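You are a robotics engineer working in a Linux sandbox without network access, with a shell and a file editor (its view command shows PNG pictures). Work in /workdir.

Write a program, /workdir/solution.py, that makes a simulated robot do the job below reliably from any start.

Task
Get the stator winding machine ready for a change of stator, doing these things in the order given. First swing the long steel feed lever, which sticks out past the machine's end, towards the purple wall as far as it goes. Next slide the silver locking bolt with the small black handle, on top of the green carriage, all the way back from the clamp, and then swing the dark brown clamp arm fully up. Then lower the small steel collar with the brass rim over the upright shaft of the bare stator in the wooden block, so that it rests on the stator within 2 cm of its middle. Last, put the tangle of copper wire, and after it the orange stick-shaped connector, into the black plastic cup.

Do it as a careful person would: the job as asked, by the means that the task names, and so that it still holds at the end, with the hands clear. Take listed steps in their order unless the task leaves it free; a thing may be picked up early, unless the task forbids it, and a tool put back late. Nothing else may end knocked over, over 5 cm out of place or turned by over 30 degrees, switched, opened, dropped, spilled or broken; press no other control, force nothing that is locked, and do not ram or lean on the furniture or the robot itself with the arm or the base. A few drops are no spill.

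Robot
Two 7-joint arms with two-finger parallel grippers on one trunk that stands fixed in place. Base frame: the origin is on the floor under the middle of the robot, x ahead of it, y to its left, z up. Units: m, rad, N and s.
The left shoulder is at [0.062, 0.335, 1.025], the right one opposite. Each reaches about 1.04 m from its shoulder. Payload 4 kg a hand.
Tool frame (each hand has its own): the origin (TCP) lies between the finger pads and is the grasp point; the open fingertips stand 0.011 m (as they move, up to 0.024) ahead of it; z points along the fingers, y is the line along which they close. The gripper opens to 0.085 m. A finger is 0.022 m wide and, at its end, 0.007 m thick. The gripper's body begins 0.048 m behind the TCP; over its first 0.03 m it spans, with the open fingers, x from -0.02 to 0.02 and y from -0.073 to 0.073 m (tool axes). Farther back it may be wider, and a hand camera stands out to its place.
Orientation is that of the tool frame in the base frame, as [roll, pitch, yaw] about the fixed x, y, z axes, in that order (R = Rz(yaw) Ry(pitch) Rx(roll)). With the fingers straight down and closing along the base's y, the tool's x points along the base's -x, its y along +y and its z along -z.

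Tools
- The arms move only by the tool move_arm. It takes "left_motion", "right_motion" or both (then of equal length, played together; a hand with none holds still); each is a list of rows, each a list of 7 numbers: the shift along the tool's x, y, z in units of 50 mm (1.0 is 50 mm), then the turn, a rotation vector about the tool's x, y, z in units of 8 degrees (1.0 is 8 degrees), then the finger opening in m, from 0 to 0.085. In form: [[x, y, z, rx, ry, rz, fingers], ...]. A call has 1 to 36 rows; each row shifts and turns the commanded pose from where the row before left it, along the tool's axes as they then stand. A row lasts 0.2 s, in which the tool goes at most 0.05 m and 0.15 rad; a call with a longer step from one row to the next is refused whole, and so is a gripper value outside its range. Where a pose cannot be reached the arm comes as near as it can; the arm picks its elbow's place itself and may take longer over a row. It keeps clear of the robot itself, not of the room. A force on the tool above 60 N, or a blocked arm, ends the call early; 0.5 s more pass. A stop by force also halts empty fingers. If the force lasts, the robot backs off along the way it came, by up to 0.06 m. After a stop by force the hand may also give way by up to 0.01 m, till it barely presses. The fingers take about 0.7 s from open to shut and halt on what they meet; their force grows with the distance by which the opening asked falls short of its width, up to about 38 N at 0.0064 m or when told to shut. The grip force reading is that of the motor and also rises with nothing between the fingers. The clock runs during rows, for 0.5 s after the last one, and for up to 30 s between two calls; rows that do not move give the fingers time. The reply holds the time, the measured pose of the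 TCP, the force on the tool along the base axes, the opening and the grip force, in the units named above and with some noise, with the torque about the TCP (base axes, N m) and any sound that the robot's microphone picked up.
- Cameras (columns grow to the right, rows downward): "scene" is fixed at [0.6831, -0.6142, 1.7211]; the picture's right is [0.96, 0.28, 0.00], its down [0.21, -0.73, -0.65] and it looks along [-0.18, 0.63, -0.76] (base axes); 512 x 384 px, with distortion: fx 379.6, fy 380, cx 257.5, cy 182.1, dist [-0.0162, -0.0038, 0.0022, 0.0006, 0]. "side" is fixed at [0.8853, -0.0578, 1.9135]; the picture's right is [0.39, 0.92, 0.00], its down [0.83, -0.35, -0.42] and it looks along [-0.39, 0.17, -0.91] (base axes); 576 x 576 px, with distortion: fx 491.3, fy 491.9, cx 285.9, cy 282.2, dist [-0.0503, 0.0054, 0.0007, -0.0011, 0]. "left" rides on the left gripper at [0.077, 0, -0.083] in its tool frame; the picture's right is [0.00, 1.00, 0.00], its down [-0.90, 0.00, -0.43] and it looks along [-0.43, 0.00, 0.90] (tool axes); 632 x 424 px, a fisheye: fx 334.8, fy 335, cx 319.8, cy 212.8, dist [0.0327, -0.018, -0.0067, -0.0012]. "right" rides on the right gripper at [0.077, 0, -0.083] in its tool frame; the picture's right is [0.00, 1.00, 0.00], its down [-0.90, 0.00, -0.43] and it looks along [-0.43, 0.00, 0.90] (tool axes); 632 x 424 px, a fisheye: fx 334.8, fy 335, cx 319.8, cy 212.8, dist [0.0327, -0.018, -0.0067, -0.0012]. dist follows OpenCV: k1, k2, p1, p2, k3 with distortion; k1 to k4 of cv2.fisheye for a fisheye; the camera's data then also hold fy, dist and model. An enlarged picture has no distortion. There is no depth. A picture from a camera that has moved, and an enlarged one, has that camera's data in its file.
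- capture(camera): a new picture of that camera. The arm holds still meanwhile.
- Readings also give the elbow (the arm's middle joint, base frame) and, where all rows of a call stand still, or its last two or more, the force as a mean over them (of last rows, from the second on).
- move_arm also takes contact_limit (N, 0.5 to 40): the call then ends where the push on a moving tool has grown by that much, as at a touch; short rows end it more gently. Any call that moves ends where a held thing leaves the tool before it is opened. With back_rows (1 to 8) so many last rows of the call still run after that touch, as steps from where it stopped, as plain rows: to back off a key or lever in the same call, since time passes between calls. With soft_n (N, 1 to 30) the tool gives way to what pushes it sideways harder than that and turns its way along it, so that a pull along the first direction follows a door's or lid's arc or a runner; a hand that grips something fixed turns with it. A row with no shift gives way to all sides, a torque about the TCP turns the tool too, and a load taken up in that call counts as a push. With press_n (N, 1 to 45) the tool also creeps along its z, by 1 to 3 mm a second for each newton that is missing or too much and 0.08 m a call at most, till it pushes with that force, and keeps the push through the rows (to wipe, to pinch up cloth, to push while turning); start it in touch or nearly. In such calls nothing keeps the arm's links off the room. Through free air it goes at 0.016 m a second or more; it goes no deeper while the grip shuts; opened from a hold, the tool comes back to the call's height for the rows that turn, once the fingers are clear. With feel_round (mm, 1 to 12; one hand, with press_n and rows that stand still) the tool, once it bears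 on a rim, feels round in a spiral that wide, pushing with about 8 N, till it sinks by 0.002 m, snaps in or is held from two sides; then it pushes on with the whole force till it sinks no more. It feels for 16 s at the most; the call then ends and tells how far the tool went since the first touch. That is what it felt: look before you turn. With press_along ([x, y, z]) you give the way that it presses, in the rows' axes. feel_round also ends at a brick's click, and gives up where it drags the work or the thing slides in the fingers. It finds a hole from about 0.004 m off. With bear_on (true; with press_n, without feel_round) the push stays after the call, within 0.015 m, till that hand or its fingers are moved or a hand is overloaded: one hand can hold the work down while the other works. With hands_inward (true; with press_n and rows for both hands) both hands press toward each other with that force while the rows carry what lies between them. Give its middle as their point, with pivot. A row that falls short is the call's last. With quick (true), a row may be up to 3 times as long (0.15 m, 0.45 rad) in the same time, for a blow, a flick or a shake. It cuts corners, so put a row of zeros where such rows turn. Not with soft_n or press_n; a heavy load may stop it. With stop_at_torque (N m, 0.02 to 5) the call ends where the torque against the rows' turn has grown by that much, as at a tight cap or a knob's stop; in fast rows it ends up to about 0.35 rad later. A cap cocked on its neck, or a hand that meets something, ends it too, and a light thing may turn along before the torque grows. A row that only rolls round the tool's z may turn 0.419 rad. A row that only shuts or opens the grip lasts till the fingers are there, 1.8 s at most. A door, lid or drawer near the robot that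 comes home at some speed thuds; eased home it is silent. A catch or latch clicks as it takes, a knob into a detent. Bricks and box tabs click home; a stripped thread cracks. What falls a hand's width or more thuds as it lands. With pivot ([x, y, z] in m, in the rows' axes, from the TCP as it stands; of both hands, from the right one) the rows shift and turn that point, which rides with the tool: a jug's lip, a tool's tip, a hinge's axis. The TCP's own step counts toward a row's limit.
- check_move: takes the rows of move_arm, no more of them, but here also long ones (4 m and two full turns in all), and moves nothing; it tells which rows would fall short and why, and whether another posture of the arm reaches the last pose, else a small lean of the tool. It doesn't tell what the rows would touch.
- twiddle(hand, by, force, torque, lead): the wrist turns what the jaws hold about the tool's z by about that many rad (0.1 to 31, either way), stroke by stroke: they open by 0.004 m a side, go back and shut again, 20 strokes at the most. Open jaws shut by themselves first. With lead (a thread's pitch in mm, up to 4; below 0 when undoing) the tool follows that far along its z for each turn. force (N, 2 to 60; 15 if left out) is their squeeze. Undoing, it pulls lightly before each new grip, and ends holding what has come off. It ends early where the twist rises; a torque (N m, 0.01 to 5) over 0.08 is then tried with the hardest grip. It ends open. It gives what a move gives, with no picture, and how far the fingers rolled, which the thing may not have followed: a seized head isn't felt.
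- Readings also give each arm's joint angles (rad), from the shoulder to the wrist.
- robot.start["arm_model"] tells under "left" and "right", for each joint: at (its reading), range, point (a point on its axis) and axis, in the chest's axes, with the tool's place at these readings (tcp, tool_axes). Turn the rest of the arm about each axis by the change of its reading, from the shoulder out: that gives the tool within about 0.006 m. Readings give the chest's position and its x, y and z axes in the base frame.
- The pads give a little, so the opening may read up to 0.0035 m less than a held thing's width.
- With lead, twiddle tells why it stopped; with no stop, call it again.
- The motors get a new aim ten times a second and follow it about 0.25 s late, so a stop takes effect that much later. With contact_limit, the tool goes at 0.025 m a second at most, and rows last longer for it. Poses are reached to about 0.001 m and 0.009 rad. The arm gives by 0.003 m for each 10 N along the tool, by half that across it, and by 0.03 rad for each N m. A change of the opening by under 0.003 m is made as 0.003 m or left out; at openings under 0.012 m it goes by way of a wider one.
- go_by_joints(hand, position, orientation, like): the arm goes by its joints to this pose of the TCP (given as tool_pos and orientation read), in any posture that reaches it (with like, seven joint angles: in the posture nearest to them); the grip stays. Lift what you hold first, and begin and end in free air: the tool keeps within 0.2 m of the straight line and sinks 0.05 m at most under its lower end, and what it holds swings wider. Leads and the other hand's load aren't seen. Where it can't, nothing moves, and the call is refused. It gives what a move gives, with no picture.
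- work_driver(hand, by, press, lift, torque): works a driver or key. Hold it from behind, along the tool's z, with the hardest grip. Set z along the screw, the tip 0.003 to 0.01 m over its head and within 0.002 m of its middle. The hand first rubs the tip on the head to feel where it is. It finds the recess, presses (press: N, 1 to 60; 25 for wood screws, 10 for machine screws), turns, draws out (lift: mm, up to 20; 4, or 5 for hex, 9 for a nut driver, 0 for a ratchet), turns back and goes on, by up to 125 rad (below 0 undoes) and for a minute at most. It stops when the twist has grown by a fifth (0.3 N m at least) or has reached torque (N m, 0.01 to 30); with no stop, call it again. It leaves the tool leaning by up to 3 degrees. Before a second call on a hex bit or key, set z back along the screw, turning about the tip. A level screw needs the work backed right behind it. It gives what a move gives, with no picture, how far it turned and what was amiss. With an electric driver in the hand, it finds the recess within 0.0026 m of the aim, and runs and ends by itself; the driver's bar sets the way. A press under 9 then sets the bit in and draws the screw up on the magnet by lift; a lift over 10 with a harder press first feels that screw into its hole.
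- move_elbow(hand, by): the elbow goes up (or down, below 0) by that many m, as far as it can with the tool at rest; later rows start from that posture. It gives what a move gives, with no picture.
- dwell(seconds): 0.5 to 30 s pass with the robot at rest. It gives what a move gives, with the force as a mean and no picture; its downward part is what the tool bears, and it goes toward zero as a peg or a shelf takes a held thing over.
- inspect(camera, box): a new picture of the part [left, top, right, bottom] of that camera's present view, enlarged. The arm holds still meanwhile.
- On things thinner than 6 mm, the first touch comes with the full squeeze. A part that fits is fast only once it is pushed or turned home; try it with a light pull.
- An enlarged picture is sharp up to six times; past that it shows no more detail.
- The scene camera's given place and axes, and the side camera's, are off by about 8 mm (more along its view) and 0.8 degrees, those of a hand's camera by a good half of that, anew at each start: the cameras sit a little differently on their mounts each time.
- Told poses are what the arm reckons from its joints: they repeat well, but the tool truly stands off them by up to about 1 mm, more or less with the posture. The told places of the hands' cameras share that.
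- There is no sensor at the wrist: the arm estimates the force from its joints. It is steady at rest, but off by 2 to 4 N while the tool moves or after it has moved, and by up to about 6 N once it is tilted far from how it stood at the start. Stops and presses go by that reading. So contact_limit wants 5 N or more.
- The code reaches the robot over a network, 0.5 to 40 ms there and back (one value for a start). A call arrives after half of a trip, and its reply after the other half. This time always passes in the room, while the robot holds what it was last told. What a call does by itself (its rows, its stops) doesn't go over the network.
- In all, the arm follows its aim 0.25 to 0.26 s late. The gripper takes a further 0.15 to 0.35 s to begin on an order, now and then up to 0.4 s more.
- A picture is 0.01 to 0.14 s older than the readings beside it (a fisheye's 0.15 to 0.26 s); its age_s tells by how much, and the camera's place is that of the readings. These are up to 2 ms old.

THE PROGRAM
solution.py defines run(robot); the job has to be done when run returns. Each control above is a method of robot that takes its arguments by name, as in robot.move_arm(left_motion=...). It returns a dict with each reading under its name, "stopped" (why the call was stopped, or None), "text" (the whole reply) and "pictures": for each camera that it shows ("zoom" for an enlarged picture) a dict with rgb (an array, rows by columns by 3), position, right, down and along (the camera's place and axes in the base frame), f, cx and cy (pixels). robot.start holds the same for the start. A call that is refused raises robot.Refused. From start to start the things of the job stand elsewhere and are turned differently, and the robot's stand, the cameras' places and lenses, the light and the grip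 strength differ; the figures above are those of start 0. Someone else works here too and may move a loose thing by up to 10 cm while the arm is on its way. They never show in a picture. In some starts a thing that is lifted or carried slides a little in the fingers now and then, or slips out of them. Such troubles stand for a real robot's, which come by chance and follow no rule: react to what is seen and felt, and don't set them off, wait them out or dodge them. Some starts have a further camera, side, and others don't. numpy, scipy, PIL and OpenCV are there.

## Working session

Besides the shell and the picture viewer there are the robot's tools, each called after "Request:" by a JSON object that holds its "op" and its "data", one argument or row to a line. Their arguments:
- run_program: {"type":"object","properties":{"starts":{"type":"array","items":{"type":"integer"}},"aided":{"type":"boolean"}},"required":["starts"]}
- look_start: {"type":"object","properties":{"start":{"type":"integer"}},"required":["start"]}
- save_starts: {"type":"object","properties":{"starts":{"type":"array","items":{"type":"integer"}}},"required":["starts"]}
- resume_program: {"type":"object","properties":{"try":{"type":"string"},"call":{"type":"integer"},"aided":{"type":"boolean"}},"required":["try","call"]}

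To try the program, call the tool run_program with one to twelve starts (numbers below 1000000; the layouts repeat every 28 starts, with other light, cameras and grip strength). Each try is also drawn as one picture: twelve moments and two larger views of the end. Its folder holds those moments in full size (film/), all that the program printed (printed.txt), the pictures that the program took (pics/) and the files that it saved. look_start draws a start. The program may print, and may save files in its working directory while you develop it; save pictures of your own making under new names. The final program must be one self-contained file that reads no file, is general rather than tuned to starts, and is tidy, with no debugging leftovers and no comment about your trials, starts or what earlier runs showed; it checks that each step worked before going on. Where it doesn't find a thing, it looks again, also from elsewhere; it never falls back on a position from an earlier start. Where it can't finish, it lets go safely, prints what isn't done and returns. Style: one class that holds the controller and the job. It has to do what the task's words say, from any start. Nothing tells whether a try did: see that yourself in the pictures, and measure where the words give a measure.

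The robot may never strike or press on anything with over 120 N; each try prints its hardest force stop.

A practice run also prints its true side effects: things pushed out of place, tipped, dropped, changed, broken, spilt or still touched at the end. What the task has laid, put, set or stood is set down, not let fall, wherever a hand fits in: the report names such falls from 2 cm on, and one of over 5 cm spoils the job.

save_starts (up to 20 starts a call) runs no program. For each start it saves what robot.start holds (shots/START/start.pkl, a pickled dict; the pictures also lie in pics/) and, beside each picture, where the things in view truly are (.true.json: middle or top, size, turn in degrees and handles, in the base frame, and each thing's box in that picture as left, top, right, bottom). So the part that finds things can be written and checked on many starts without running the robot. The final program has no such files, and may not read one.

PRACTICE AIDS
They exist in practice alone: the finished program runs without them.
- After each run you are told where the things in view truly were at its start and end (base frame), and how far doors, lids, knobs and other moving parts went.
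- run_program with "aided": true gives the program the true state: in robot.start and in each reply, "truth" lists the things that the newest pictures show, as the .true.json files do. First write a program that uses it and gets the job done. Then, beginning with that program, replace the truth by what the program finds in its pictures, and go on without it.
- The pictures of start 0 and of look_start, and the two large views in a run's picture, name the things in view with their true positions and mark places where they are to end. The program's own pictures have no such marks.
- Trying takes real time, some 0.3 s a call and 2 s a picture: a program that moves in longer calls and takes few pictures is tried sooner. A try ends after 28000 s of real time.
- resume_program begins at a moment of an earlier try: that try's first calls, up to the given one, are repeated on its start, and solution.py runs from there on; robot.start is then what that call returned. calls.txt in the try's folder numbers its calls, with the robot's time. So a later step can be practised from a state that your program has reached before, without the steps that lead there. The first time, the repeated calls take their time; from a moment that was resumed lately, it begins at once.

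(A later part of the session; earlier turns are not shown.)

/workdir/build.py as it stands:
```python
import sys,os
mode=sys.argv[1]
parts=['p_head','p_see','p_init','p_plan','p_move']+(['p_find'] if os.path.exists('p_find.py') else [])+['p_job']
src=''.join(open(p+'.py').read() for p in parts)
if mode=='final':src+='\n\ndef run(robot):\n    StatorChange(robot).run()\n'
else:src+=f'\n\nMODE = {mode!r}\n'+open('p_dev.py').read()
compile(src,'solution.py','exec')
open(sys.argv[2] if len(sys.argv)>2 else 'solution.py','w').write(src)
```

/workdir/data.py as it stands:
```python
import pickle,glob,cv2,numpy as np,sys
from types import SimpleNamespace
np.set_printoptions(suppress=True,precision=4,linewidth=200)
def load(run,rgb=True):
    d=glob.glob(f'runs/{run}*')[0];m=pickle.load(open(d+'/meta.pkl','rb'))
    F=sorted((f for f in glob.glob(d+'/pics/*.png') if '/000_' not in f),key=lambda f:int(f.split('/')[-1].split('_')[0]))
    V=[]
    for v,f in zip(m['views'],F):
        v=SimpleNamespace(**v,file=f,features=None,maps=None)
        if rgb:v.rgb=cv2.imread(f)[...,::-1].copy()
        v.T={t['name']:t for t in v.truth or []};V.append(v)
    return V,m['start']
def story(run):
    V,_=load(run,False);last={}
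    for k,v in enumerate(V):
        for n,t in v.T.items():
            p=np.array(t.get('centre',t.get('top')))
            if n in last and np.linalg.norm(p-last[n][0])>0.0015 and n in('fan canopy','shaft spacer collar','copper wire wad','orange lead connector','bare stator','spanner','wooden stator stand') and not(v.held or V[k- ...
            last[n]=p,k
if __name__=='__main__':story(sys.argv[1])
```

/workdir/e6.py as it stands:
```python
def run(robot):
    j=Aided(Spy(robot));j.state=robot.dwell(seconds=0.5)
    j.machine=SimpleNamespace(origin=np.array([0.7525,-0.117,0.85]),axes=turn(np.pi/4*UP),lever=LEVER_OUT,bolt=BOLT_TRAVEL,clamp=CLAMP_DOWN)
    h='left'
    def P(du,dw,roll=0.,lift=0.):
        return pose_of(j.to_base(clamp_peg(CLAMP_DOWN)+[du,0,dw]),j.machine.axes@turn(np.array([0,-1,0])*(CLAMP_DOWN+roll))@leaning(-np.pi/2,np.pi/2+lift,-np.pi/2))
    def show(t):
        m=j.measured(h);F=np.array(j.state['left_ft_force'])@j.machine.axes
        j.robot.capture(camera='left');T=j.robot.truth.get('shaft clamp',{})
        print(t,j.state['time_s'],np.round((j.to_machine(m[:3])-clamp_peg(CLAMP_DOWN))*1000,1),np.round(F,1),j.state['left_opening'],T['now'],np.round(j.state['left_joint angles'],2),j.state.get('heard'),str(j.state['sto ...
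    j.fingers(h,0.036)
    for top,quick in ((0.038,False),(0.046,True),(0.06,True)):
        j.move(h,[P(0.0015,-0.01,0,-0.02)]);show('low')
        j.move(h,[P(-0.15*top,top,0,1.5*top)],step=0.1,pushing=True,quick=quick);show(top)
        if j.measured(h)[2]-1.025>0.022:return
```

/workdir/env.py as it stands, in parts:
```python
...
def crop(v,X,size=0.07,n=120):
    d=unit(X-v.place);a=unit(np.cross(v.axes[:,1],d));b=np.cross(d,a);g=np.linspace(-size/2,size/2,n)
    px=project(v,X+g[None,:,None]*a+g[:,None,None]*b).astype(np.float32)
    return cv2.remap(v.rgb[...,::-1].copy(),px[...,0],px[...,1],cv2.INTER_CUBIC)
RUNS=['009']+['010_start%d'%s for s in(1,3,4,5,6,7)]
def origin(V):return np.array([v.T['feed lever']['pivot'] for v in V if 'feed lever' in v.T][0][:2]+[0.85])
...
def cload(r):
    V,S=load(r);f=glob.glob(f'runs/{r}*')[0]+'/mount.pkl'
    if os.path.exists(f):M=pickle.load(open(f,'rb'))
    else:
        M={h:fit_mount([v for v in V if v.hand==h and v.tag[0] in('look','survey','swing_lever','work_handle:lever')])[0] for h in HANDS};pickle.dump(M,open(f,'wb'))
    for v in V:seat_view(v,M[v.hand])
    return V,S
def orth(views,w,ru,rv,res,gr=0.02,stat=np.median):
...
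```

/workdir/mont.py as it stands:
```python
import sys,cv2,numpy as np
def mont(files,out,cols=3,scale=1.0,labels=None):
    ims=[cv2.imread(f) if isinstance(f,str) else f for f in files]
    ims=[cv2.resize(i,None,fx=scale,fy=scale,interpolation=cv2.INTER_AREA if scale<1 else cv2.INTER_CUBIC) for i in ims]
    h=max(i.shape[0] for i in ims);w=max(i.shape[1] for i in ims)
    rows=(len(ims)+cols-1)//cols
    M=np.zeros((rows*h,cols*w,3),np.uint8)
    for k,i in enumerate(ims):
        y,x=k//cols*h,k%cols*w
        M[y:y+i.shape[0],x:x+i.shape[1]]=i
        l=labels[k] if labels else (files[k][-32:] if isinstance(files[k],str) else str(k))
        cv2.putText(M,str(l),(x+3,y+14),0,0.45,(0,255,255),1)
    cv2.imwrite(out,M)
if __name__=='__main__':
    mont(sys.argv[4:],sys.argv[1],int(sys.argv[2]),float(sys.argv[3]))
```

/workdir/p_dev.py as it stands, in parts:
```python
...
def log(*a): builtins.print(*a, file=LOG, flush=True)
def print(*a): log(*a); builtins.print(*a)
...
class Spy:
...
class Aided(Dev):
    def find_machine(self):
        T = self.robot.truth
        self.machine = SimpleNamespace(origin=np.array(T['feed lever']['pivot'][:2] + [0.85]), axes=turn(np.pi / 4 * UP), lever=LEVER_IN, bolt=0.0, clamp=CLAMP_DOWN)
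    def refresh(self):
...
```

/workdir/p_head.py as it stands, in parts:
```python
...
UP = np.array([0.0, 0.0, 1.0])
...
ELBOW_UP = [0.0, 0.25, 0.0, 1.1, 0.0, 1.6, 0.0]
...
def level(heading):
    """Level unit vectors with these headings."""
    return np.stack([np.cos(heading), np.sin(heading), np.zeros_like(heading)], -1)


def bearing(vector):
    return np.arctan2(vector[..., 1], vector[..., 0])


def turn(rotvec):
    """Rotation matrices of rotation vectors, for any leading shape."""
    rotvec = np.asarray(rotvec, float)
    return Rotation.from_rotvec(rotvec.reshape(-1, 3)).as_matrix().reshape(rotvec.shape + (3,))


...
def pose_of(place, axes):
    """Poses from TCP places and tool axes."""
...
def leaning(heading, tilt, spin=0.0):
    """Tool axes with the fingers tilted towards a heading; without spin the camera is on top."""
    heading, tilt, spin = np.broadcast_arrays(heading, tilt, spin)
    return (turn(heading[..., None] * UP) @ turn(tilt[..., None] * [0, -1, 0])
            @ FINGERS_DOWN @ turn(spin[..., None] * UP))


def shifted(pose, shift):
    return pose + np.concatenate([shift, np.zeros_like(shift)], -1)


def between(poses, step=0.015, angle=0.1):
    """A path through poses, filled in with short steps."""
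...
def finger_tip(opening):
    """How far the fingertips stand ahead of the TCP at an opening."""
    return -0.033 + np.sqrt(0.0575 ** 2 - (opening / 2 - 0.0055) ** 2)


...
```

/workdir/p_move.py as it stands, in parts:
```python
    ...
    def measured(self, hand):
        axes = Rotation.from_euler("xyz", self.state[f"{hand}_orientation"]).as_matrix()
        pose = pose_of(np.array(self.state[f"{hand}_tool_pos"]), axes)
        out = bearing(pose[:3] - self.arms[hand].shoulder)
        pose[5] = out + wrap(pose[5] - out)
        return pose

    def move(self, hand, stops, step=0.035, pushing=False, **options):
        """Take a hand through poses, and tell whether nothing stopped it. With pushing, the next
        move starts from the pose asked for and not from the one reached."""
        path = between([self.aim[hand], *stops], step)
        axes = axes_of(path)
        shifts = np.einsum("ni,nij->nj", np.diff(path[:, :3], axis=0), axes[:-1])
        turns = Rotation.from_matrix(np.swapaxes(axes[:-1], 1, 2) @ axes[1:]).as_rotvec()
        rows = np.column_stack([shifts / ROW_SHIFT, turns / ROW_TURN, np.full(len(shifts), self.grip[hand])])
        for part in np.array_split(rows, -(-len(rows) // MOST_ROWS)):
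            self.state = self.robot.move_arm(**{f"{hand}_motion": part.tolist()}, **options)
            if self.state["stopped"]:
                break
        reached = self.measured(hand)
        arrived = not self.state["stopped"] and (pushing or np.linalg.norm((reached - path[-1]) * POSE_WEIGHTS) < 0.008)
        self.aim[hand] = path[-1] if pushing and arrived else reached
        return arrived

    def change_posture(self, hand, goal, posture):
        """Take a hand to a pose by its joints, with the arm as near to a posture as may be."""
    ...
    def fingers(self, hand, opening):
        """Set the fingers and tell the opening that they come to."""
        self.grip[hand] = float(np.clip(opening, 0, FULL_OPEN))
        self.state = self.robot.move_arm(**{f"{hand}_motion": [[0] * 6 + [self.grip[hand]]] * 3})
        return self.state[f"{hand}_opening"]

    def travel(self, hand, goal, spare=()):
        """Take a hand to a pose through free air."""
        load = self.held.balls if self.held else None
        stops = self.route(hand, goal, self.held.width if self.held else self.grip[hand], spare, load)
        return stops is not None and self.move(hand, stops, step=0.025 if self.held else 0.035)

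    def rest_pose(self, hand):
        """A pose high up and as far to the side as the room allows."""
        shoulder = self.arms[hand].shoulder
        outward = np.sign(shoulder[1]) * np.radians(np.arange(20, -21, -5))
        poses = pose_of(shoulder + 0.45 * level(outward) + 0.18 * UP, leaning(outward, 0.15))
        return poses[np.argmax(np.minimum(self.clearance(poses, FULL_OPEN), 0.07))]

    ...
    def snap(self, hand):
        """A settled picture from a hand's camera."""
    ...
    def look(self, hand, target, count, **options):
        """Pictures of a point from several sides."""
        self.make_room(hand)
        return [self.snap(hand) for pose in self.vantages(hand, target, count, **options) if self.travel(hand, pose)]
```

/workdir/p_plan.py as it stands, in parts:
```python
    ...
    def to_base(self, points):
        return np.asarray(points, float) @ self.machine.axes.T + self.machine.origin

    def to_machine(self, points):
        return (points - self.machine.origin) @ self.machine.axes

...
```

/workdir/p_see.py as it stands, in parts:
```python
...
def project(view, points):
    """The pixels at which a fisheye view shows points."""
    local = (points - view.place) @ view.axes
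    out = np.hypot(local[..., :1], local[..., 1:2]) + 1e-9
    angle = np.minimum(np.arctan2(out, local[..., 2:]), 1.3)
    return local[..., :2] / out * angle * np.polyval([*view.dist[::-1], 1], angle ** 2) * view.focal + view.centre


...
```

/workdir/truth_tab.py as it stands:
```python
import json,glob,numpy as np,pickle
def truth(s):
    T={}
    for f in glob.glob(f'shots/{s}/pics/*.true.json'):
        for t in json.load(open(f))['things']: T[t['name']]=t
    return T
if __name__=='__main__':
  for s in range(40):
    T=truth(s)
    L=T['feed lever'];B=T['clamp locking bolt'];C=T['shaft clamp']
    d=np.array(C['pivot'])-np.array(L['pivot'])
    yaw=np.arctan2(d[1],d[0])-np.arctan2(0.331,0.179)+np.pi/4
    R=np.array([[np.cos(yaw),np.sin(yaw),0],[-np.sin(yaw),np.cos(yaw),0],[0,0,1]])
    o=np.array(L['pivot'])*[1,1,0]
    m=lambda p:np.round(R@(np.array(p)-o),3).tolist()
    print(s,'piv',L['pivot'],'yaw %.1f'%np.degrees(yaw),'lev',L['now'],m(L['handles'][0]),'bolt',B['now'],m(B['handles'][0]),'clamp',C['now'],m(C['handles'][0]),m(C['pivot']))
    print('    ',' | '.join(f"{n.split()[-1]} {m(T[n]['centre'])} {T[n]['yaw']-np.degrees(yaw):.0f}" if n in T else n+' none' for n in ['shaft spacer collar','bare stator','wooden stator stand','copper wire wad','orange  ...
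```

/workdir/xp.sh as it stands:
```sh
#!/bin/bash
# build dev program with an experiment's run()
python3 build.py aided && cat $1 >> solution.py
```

```bash
cd /workdir && python3 - <<'E'
s=open('e6.py').read()
s=s[:s.index("    j.fingers(h,0.036)")]+'''    j.fingers(h,0)
    for g,quick in (((-0.012,0.034,0.4,0.03),False),((-0.012,0.034,0.4,0.03),True),((-0.02,0.045,0.42,0.05),True),((-0.02,0.06,0.42,0.07),True)):
        j.move(h,[P(0,0)]);show('low')
        j.move(h,[P(*g)],step=0.1,pushing=True,quick=quick);show(g)
        if j.measured(h)[2]-1.025>0.012:return
'''
open('e6.py','w').write(s)
s=open('p_move.py').read()
s=s.replace("path = between([self.aim[hand], *stops], step)","path = between([self.aim[hand], *stops], step, 0.44 if options.get(\"quick\") else 0.1)")
open('p_move.py','w').write(s)
E
./xp.sh e6.py
```

```text
(no output)
```

Request:
{"op": "resume_program", "data": {
  "try": "012_start10",
  "call": 78,
  "aided": true
}}

```text
start 10: the program ran to its end; ended at 161 s after 18 calls; force stops 0; side effects: clamp is still touched; picture: runs/022_start10/film.png
truly, at the start (base frame, m): feed lever middle [0.635, -0.142, 0.932], turned to 56.0 degrees (shut 0.0, open 56.0); clamp locking bolt middle [0.912, 0.195, 1.04], slid to 0.055 (shut 0.0, open 0.055); shaft clamp middle [0.949, 0.243, 1.025], turned to -0.0 degrees (shut 0.0, open 115.0); shaft spacer collar middle [0.751, 0.082, 0.865], turned -24.0 degrees; bare stator middle [0.612, 0.033, 0.981], turned -45.0 degrees; copper wire wad middle [0.754, 0.245, 0.855], turned -45.0 degrees; canopy black top [0.701, 0.157, 0.854], turned -45.0 degrees; orange lead connector middle [0.644, -0.132, 0.856], turned -45.0 degrees; wooden stator stand middle [0.612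, 0.033, 0.9], turned 45.0 degrees
truly, at the end (base frame, m): feed lever middle [0.709, -0.228, 0.932], turned to -0.0 degrees (shut 0.0, open 56.0); clamp locking bolt middle [0.823, 0.107, 1.04], slid to 0.0 (shut 0.0, open 0.055); shaft clamp middle [0.9, 0.194, 1.025], turned to 0.9 degrees (shut 0.0, open 115.0); shaft spacer collar middle [0.751, 0.082, 0.865], turned -24.0 degrees; bare stator middle [0.612, 0.033, 0.981], turned -45.0 degrees; copper wire wad middle [0.754, 0.245, 0.855], turned -45.0 degrees; canopy black top [0.701, 0.157, 0.854], turned -45.0 degrees; orange lead connector middle [0.644, -0.132, 0.856], turned -45.0 degrees; stator slide middle [0.887, 0.127, 0.912], slid to -0.0 (shut 0.0, open 0.07); spanner middle [0.835, 0.22, 0.854], turned 45.0 degrees; machine oil bottle middle [1.018, 0.064, 0.917], turned -45.0 degrees; fan canopy middle [0.701, 0.157, 0.87], turned -45.0 degrees; winding flyer middle [1.132, 0.367, 1.01], turned to 0.0 degrees (shut 0.0, open 360.0); open ball bearing middle [0.87, -0.08, 0.948], turned -25.0 degrees; part-used varnish bottle middle [1.066, -0.033, 0.984], turned -135.0 degrees; open ball bearing middle [0.87, -0.08, 0.928], turned -45.0 degrees
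truly, parts that move: feed lever turns from 0 (shut) to 56 (open) degrees: 56 at the start, 0 to 56 on the way, -0 at the end; clamp locking bolt slides from 0 (shut) to 55 (open) mm: 55 at the start, 0 to 55 on the way, 0 at the end; shaft clamp turns from 0 (shut) to 115 (open) degrees: -0 at the start, -0 to 0.9 on the way, 0.9 at the end; stator slide slides from 0 (shut) to 70 (open) mm: 0 at the start, 0 to 0 on the way, -0 at the end; winding flyer turns from 0 (shut) to 360 (open) degrees: 0 at the start, 0 to 0 on the way, 0 at the end
low 150.7 [ 0.5 -0.7  0.4] [-6.8  0.8  0.2] 0.012 -0.0 [-0.63  1.51 -1.41  1.11 -0.45  0.34  0.49] None None
(-0.012, 0.034, 0.4, 0.03) 152.8 [-1.3 -0.8 -0. ] [-3.5 -0.3  0. ] 0.012 0.3 [-0.64  1.54 -1.47  1.13 -0.3   0.29  0.74] None stopped in row 5 (left hand): the arm was blocked (hand on s
low 154.1 [-0.1 -0.3  0.2] [-4.5 -0.6 -0.6] 0.012 -0.0 [-0.63  1.52 -1.42  1.11 -0.44  0.34  0.5 ] None None
(-0.012, 0.034, 0.4, 0.03) 155.4 [-1.8 -0.3 -0.2] [-3.6 -0.2 -4.7] 0.012 0.5 [-0.64  1.54 -1.47  1.14 -0.3   0.3   0.74] click stopped in row 1 (left hand): the arm was blocked (hand on s
low 156.9 [-0.6 -0.3  0.3] [-3.4 -0.8 -4.1] 0.012 0.2 [-0.64  1.52 -1.42  1.12 -0.45  0.33  0.5 ] None None
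(-0.02, 0.045, 0.42, 0.05) 158.4 [-2.6  0.  -0.5] [-3.6 -0.2 -5.6] 0.012 0.7 [-0.64  1.55 -1.49  1.14 -0.3   0.28  0.76] None stopped in row 2 (left hand): the arm was blocked (hand on s
low 159.7 [-0.6  0.   0.5] [-4.7  0.6 -7.2] 0.012 0.3 [-0.64  1.52 -1.42  1.12 -0.45  0.34  0.51] None None
(-0.02, 0.06, 0.42, 0.07) 161.1 [-2.1  0.1 -0.4] [-2.7  1.3 -8.4] 0.012 0.9 [-0.64  1.56 -1.48  1.13 -0.31  0.31  0.74] None stopped in row 2 (left hand): the arm was blocked (hand on s
```

```bash
cd /workdir && cat > t14.py <<'E'
from env import *
ims=[];labs=[]
V,S=cload('012_start10');o=origin(V)
for k,v in enumerate(V):
    if v.hand=='left' and (k<5 or k>=len(V)-5):ims.append(crop(v,o+AX@[0.265,0.245,0.01],0.14,300));labs.append(f'{k} {v.tag[:1]}')
mont(ims,'v/a.png',5,1,labs)
E
python3 t14.py; python3 - <<'E'
import os;os.chdir('/workdir')
import numpy as np
from truth_tab import truth
AX=np.array([[1,-1],[1,1]])*2**-.5
for s in range(28):
    T=truth(s);w=T['copper wire wad'];p=(np.array(w['centre'][:2])-T['feed lever']['pivot'][:2])@AX
    print(s,np.round(p*1000).astype(int).tolist(),int((w['yaw']-45)%180),end=' | ')
print(w)
E
```

```text
0 [182, 233] 140 | 1 [238, 247] 73 | 2 [261, 255] 90 | 3 [243, 255] 90 | 4 [214, 248] 118 | 5 [254, 255] 90 | 6 [248, 254] 5 | 7 [238, 269] 30 | 8 [247, 264] 148 | 9 [257, 255] 90 | 10 [256, 255] 90 | 11 [264, 255] 90 | 12 [243, 248] 108 | 13 [257, 255] 90 | 14 [249, 255] 90 | 15 [235, 240] 88 | 16 [232, 247] 3 | 17 [242, 255] 90 | 18 [250, 255] 90 | 19 [217, 228] 29 | 20 [231, 231] 119 | 21 [220, 228] 35 | 22 [262, 255] 90 | 23 [251, 255] 90 | 24 [217, 227] 2 | 25 [202, 240] 117 | 26 [180, 267] 110 | 27 [240, 264] 24 | {'name': 'copper wire wad', 'centre': [0.701, 0.275, 0.855], 'size': [0.032, 0.022, 0.011], 'yaw': 69.0, 'tilt': 0,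 'foot_top_z': [0.85, 0.861], 'box': [372, 336, 388, 346]}
```

View /workdir/v/a.png

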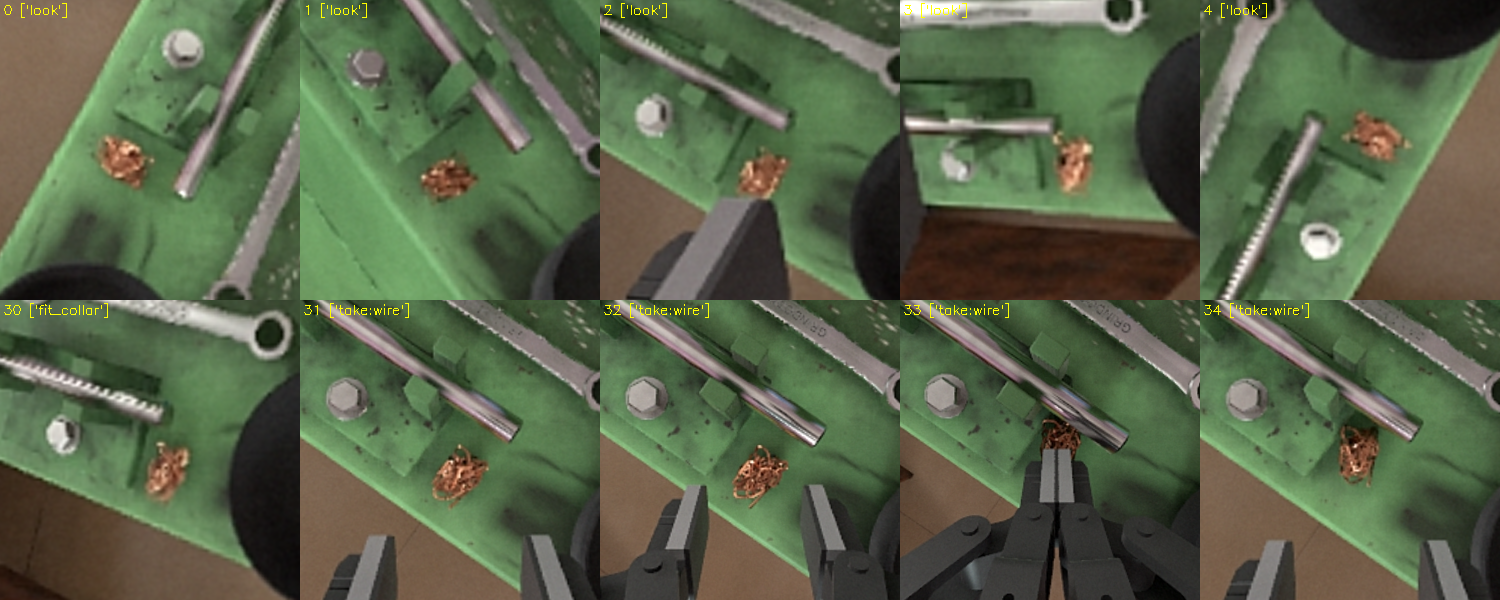

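```bash
cd /workdir && cat > t14.py <<'E'
from env import *
VS=[]
for r in ('012_start8','012_start9','012_start10','009','010_start5','010_start3'):
    V,S=cload(r);o=origin(V)
    VS+=[(v,o) for v in V if v.tag[0]=='take:wire' and not v.held and v.opening>0.033]
print(len(VS))
ims=[orth(VS,w,(0.22,0.34),(0.2,0.3),0.00025,0.01) for w in(0.0,0.006,0.033)]
mont(ims,'v/a.png',3,1,['0','6','33'])
E
python3 t14.py
```

```text
14
```

View /workdir/v/a.png

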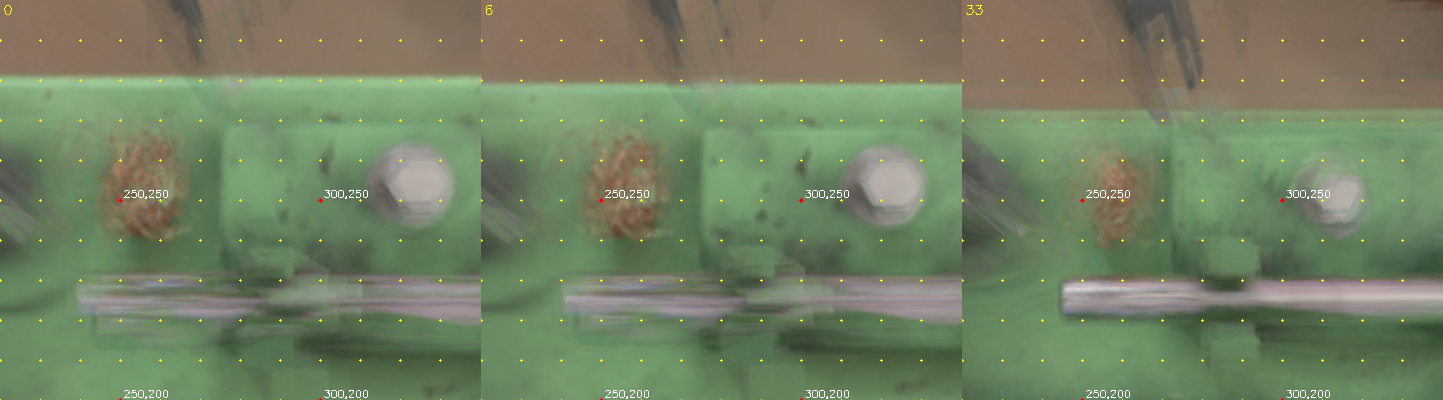

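```bash
cd /workdir && cat > e8.py <<'E'
def run(robot):
    j=Aided(Spy(robot));j.find_machine();h='left'
    j.change_posture(h,j.rest_pose(h),ELBOW_UP);j.change_posture('right',j.rest_pose('right'),ELBOW_UP)
    j.look(h,j.to_base([0.14,0.2,0.05]),1);j.refresh()
    def W():
        j.snap(h);j.refresh();t=j.robot.truth['copper wire wad'];return np.round(j.to_machine(np.array(t['centre']))*1000,1),t['yaw']-45,t['tilt']
    w=j.things['wire'];print(W())
    ax=j.machine.axes@leaning(-np.pi/2,0.0)
    for floor in (0.0085,0.0075):
        w=j.things['wire']
        g=pose_of(np.array([*w.place[:2],0.85+floor+finger_tip(0.022)]),ax)
        j.fingers(h,0.034);j.travel(h,shifted(g,0.06*UP),('wire',));j.move(h,[shifted(g,0.01*UP)]);j.move(h,[g],contact_limit=8)
        print('at',(j.measured(h)-g)[:3],j.state['left_ft_force'],j.fingers(h,0),j.state['left_ft_force'],(j.measured(h)-g)[:3],W())
        j.move(h,[shifted(g,0.02*UP)],step=0.01);print('up',j.state['left_opening'],W())
        if j.state['left_opening']>0.005:
            j.move(h,[shifted(g,0.02*UP+0.05*level(np.array(-2.3))),shifted(g,0.02*UP)]);print('shake',j.state['left_opening'],W());j.move(h,[g]);j.fingers(h,0.034);return
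E
./xp.sh e8.py
```

```text
(no output)
```

Request:
{"op": "run_program", "data": {
  "starts": [11,22],
  "aided": true
}}

```text
start 11: the program ran to its end; ended at 41 s after 27 calls; force stops 0; side effects: none; picture: runs/023_start11/film.png
truly, at the start (base frame, m): feed lever middle [0.529, -0.178, 0.932], turned to 56.0 degrees (shut 0.0, open 56.0); clamp locking bolt middle [0.805, 0.16, 1.04], slid to 0.055 (shut 0.0, open 0.055); shaft clamp middle [0.843, 0.208, 1.025], turned to -0.0 degrees (shut 0.0, open 115.0); shaft spacer collar middle [0.665, 0.099, 0.865], turned -45.0 degrees; bare stator middle [0.513, 0.004, 0.981], turned -45.0 degrees; copper wire wad middle [0.653, 0.215, 0.855], turned -45.0 degrees; canopy black top [0.601, 0.128, 0.854], turned -45.0 degrees; orange lead connector middle [0.538, -0.167, 0.856], turned -45.0 degrees; wooden stator stand middle [0.513, 0.004, 0.9], turned 45.0 degrees; fan canopy middle [0.601, 0.128, 0.87], turned -45.0 degrees
truly, at the end (base frame, m): feed lever middle [0.529, -0.178, 0.932], turned to 56.0 degrees (shut 0.0, open 56.0); clamp locking bolt middle [0.805, 0.16, 1.04], slid to 0.055 (shut 0.0, open 0.055); shaft clamp middle [0.843, 0.208, 1.025], turned to -0.0 degrees (shut 0.0, open 115.0); shaft spacer collar middle [0.665, 0.099, 0.865], turned -45.0 degrees; bare stator middle [0.513, 0.004, 0.981], turned -45.0 degrees; copper wire wad middle [0.654, 0.214, 0.855], turned -35.0 degrees; canopy black top [0.601, 0.128, 0.854], turned -45.0 degrees; orange lead connector middle [0.538, -0.167, 0.856], turned -45.0 degrees; spanner middle [0.735, 0.191, 0.854], turned 45.0 degrees; fan canopy middle [0.601, 0.128, 0.87], turned -45.0 degrees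; stator slide middle [0.831, 0.141, 0.912], slid to 0.07 (shut 0.0, open 0.07); wooden stator stand middle [0.513, 0.004, 0.9], turned 45.0 degrees; machine oil bottle middle [0.912, 0.029, 0.917], turned -45.0 degrees; open ball bearing middle [0.764, -0.116, 0.928], turned -45.0 degrees; open ball bearing middle [0.764, -0.116, 0.948], turned -25.0 degrees; winding flyer middle [1.026, 0.332, 1.01], turned to 0.0 degrees (shut 0.0, open 360.0)
truly, parts that move: feed lever turns from 0 (shut) to 56 (open) degrees: 56 at the start, 56 to 56 on the way, 56 at the end; clamp locking bolt slides from 0 (shut) to 55 (open) mm: 55 at the start, 55 to 55 on the way, 55 at the end; shaft clamp turns from 0 (shut) to 115 (open) degrees: -0 at the start, -0 to -0 on the way, -0 at the end; stator slide slides from 0 (shut) to 70 (open) mm: 70 at the start, 70 to 70 on the way, 70 at the end; winding flyer turns from 0 (shut) to 360 (open) degrees: 0 at the start, 0 to 0 on the way, 0 at the end
(array([263.8, 255.3,   5. ]), -90.0, 0)
at [-0.0005 -0.0003 -0.0001] [0.8, -0.5, 0.8] 0.0 [-0.1, -0.2, 2.7] [-0.0004 -0.0008  0.0013] (array([263.8, 255.3,   5. ]), -90.0, 0)
up 0.0 (array([263.8, 255.3,   5. ]), -90.0, 0)
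at [ 0.0003 -0.0012 -0.0003] [1.0, 0.2, 0.3] 0.0 [0.4, -1.1, 3.0] [ 0.0008 -0.0005  0.0021] (array([264.5, 253.1,   5. ]), -80.0, 0)
up 0.0 (array([263.8, 253.9,   5. ]), -80.0, 0)

start 22: the program ran to its end; ended at 48 s after 32 calls; force stops 0; side effects: none; picture: runs/023_start22/film.png
truly, at the start (base frame, m): feed lever middle [0.565, -0.142, 0.932], turned to 56.0 degrees (shut 0.0, open 56.0); clamp locking bolt middle [0.841, 0.195, 1.04], slid to 0.055 (shut 0.0, open 0.055); shaft clamp middle [0.879, 0.243, 1.025], turned to -0.0 degrees (shut 0.0, open 115.0); shaft spacer collar middle [0.698, 0.133, 0.865], turned -45.0 degrees; bare stator middle [0.546, 0.037, 0.981], turned -45.0 degrees; copper wire wad middle [0.687, 0.249, 0.855], turned -45.0 degrees; canopy black top [0.634, 0.161, 0.854], turned -45.0 degrees; orange lead connector middle [0.573, -0.132, 0.856], turned -45.0 degrees; wooden stator stand middle [0.546, 0.037, 0.9], turned 45.0 degrees; fan canopy middle [0.634, 0.161, 0.87], turned -45.0 degrees
truly, at the end (base frame, m): feed lever middle [0.565, -0.142, 0.932], turned to 56.0 degrees (shut 0.0, open 56.0); clamp locking bolt middle [0.841, 0.195, 1.04], slid to 0.055 (shut 0.0, open 0.055); shaft clamp middle [0.879, 0.243, 1.025], turned to -0.0 degrees (shut 0.0, open 115.0); shaft spacer collar middle [0.698, 0.133, 0.865], turned -45.0 degrees; bare stator middle [0.546, 0.037, 0.981], turned -45.0 degrees; copper wire wad middle [0.686, 0.248, 0.855], turned -45.0 degrees; canopy black top [0.628, 0.15, 0.854], turned -42.0 degrees; orange lead connector middle [0.573, -0.132, 0.856], turned -45.0 degrees; spanner middle [0.769, 0.225, 0.854], turned 45.0 degrees; fan canopy middle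 [0.628, 0.15, 0.87], turned -42.0 degrees; stator slide middle [0.866, 0.177, 0.912], slid to 0.07 (shut 0.0, open 0.07); wooden stator stand middle [0.546, 0.037, 0.9], turned 45.0 degrees; machine oil bottle middle [0.947, 0.064, 0.917], turned -45.0 degrees; open ball bearing middle [0.799, -0.08, 0.928], turned -45.0 degrees; open ball bearing middle [0.799, -0.08, 0.948], turned -25.0 degrees; winding flyer middle [1.061, 0.367, 1.01], turned to 0.0 degrees (shut 0.0, open 360.0)
truly, parts that move: feed lever turns from 0 (shut) to 56 (open) degrees: 56 at the start, 56 to 56 on the way, 56 at the end; clamp locking bolt slides from 0 (shut) to 55 (open) mm: 55 at the start, 55 to 55 on the way, 55 at the end; shaft clamp turns from 0 (shut) to 115 (open) degrees: -0 at the start, -0 to -0 on the way, -0 at the end; stator slide slides from 0 (shut) to 70 (open) mm: 70 at the start, 70 to 70 on the way, 70 at the end; winding flyer turns from 0 (shut) to 360 (open) degrees: 0 at the start, 0 to 0 on the way, 0 at the end
(array([261.6, 254.6,   5. ]), -90.0, 0)
at [-0.0001 -0.0002  0.0005] [0.2, 1.0, -0.8] 0.0 [0.7, 1.5, 1.8] [ 0.0005 -0.0004  0.0018] (array([261.6, 254.6,   5. ]), -90.0, 0)
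up 0.0 (array([260.9, 255.3,   5. ]), -90.0, 0)
at [-0.0001  0.     -0.0003] [-0.3, 1.4, 0.3] 0.0221 [0.1, 1.8, 2.2] [0.0001 0.     0.0004] (array([260.9, 255.3,   6. ]), -90.0, 1)
up 0.0221 (array([260.9, 255.3,  25. ]), -90.0, 1)
shake 0.0221 (array([260.9, 255.3,  26. ]), -90.0, 1)
```

```bash
cd /workdir && python3 - <<'E'
s=open('e8.py').read()
s=s[:s.index("    for floor in")]+'''    j.fingers(h,0)
    for extra in (0.0,0.001,0.002):
        w=j.things['wire']
        g=pose_of(np.array([*w.place[:2],0.85+0.011+finger_tip(0.0)]),ax)
        j.travel(h,shifted(g,0.06*UP),('wire',));j.move(h,[shifted(g,0.01*UP)]);j.move(h,[shifted(g,-0.006*UP)],contact_limit=5)
        print('at',(j.measured(h)-g)[:3],j.state['left_ft_force'],str(j.state['stopped'])[:40])
        a=shifted(j.aim[h],-extra*UP)
        j.move(h,[a,shifted(a,-0.01*j.machine.axes[:,0])],step=0.004);print(j.state['left_ft_force'],(j.measured(h)-g)[:3])
        j.move(h,[shifted(j.aim[h],0.03*UP)]);print(W())
'''
open('e8.py','w').write(s)
E
./xp.sh e8.py
```

```text
(no output)
```

Request:
{"op": "run_program", "data": {
  "starts": [11],
  "aided": true
}}

```text
start 11: the program ran to its end; ended at 45 s after 29 calls; force stops 0; side effects: none; picture: runs/024_start11/film.png
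truly, at the start (base frame, m): feed lever middle [0.529, -0.178, 0.932], turned to 56.0 degrees (shut 0.0, open 56.0); clamp locking bolt middle [0.805, 0.16, 1.04], slid to 0.055 (shut 0.0, open 0.055); shaft clamp middle [0.843, 0.208, 1.025], turned to -0.0 degrees (shut 0.0, open 115.0); shaft spacer collar middle [0.665, 0.099, 0.865], turned -45.0 degrees; bare stator middle [0.513, 0.004, 0.981], turned -45.0 degrees; copper wire wad middle [0.653, 0.215, 0.855], turned -45.0 degrees; canopy black top [0.601, 0.128, 0.854], turned -45.0 degrees; orange lead connector middle [0.538, -0.167, 0.856], turned -45.0 degrees; wooden stator stand middle [0.513, 0.004, 0.9], turned 45.0 degrees; fan canopy middle [0.601, 0.128, 0.87], turned -45.0 degrees
truly, at the end (base frame, m): feed lever middle [0.529, -0.178, 0.932], turned to 56.0 degrees (shut 0.0, open 56.0); clamp locking bolt middle [0.805, 0.16, 1.04], slid to 0.055 (shut 0.0, open 0.055); shaft clamp middle [0.843, 0.208, 1.025], turned to -0.0 degrees (shut 0.0, open 115.0); shaft spacer collar middle [0.665, 0.099, 0.865], turned -45.0 degrees; bare stator middle [0.513, 0.004, 0.981], turned -45.0 degrees; copper wire wad middle [0.632, 0.194, 0.855], turned -45.0 degrees; canopy black top [0.601, 0.128, 0.854], turned -45.0 degrees; orange lead connector middle [0.538, -0.167, 0.856], turned -45.0 degrees; fan canopy middle [0.601, 0.128, 0.87], turned -45.0 degrees; spanner middle [0.735, 0.191, 0.854], turned 45.0 degrees; stator slide middle [0.831, 0.141, 0.912], slid to 0.07 (shut 0.0, open 0.07); wooden stator stand middle [0.513, 0.004, 0.9], turned 45.0 degrees; machine oil bottle middle [0.912, 0.029, 0.917], turned -45.0 degrees; open ball bearing middle [0.764, -0.116, 0.928], turned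 -45.0 degrees; open ball bearing middle [0.764, -0.116, 0.948], turned -25.0 degrees; part-used varnish bottle middle [0.96, -0.068, 0.984], turned -135.0 degrees
truly, parts that move: feed lever turns from 0 (shut) to 56 (open) degrees: 56 at the start, 56 to 56 on the way, 56 at the end; clamp locking bolt slides from 0 (shut) to 55 (open) mm: 55 at the start, 55 to 55 on the way, 55 at the end; shaft clamp turns from 0 (shut) to 115 (open) degrees: -0 at the start, -0 to -0 on the way, -0 at the end; stator slide slides from 0 (shut) to 70 (open) mm: 70 at the start, 70 to 70 on the way, 70 at the end; winding flyer turns from 0 (shut) to 360 (open) degrees: 0 at the start, 0 to 0 on the way, 0 at the end
(array([263.8, 255.3,   5. ]), -90.0, 0)
at [-0.0001 -0.0007 -0.0015] [-0.8, 0.8, 0.9] stopped in row 1 (left hand): the force 
[1.4, 1.2, -0.5] [-0.0071 -0.0081 -0.0012]
(array([253.1, 254.6,   5. ]), -90.0, 0)
at [ 0.0002  0.0002 -0.0014] [0.5, 0.4, 0.5] stopped in row 1 (left hand): the force 
[2.1, 1.3, 1.3] [-0.0073 -0.0069 -0.0014]
(array([242.5, 255.3,   5. ]), -90.0, 0)
at [ 0.0001  0.     -0.001 ] [1.7, 1.1, 1.2] stopped in row 1 (left hand): the force 
[1.7, 2.6, 2.8] [-0.0059 -0.0059 -0.0014]
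(array([234.1, 255.3,   5. ]), -90.0, 0)
```

```bash
cd /workdir && sed -i "s/^RUNS=.*/RUNS=['009']+['010_start%d'%s for s in(1,3,4,5,6,7)]+['012_start%d'%s for s in(8,9,10)]/" env.py && cat > t16.py <<'E'
from env import *
import matplotlib
E
cat > t16.py <<'E'
from env import *
D={}
def add(n,v,P):
    px=project(v,np.asarray(P).reshape(-1,3));ok=(px>2).all(1)&(px[:,0]<628)&(px[:,1]<290)
    if ok.any():D.setdefault(n,[]).append(v.rgb[px[ok,1].astype(int),px[ok,0].astype(int)].astype(float))
a=np.linspace(0,6.28,24)
for r in RUNS:
    V,S=cload(r);o=origin(V)
    for v in V[:12]:
        if v.tag[0]!='look':continue
        T=v.T;c=lambda n:np.array(T[n]['centre'])
        if 'copper wire wad' in T:add('wire',v,c('copper wire wad')+0.005*level(a))
        if 'orange lead connector' in T:add('conn',v,c('orange lead connector')+np.linspace(-0.012,0.025,24)[:,None]*AX[:,0])
        if 'shaft spacer collar' in T:
            p=c('shaft spacer collar');h=bearing(v.place-p);add('rim',v,p-0.009*UP+0.015*level(h+np.linspace(-1,1,24)))
        if 'fan canopy' in T:add('cup',v,c('fan canopy')+0.02*UP+0.025*level(a))
        if 'bare stator' in T:
            p=c('bare stator')*[1,1,0];add('face',v,p+0.968*UP+0.07*level(a))
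            add('wood',v,p+0.95*UP+np.array([[x,y,0] for x in(-.072,.072) for y in(-.052,.052)])@turn(np.radians(T.get('wooden stator stand',{'yaw':45})['yaw'])*UP).T)
        add('bed',v,o+np.array([[0.19,y,0] for y in np.linspace(-0.05,0.04,6)]+[[x,0.14,0] for x in np.linspace(0.19,0.2,3)]+[[-0.08,y,0.068] for y in(-0.08,-0.06,-0.09)])@AX.T)
        add('floor',v,o+np.array([[x,0.33,0] for x in np.linspace(0.1,0.2,5)])@AX.T) if v.hand=='left' else 0
im=np.full((620,1240,3),255,np.uint8);cols=dict(wire=(0,0,255),conn=(0,140,255),rim=(0,200,200),cup=(0,0,0),face=(160,0,160),wood=(255,120,0),bed=(0,170,0),floor=(130,130,130))
for k,(n,L) in enumerate(D.items()):
    X=np.vstack(L);l=np.log(X+8);A=l[:,0]-l[:,1];B=l[:,1]-l[:,2];Y=X.max(1)
    print(n,len(X),'rg',np.percentile(A,[10,50,90]).round(2),'gb',np.percentile(B,[10,50,90]).round(2),'max',np.percentile(Y,[10,50,90]))
    for i in np.random.permutation(len(X))[:500]:
        cv2.circle(im,(int(250+A[i]*400),int(500-B[i]*400)),1,cols[n],-1);cv2.circle(im,(int(870+A[i]*400),int(600-Y[i]*2.2)),1,cols[n],-1)
    cv2.putText(im,n,(5,15+16*k),0,0.5,cols[n],1)
cv2.line(im,(250,0),(250,620),(0,0,0));cv2.line(im,(0,500),(620,500),(0,0,0));cv2.imwrite('v/a.png',im)
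E
python3 t16.py
```

```text
conn 2015 rg [0.06 0.47 0.54] gb [-0.01  0.4   0.48] max [109. 179. 211.]
rim 2160 rg [0.02 0.15 0.22] gb [0.22 0.42 0.52] max [ 55.  88. 128.]
cup 1950 rg [-0.05  0.03  0.1 ] gb [-0.07  0.    0.07] max [18. 27. 38.]
face 1286 rg [0.2  0.32 0.39] gb [0.1  0.17 0.26] max [ 54.  86. 112.]
wood 212 rg [0.19 0.25 0.31] gb [0.13 0.21 0.28] max [100.1 119.  144.9]
bed 1044 rg [-0.3  -0.15  0.  ] gb [0.07 0.25 0.38] max [ 45.  89. 139.]
floor 105 rg [0.   0.18 0.21] gb [0.02 0.2  0.24] max [ 96.4 123.  147.6]
wire 1463 rg [0.24 0.35 0.45] gb [0.17 0.25 0.33] max [114. 156. 211.]
```

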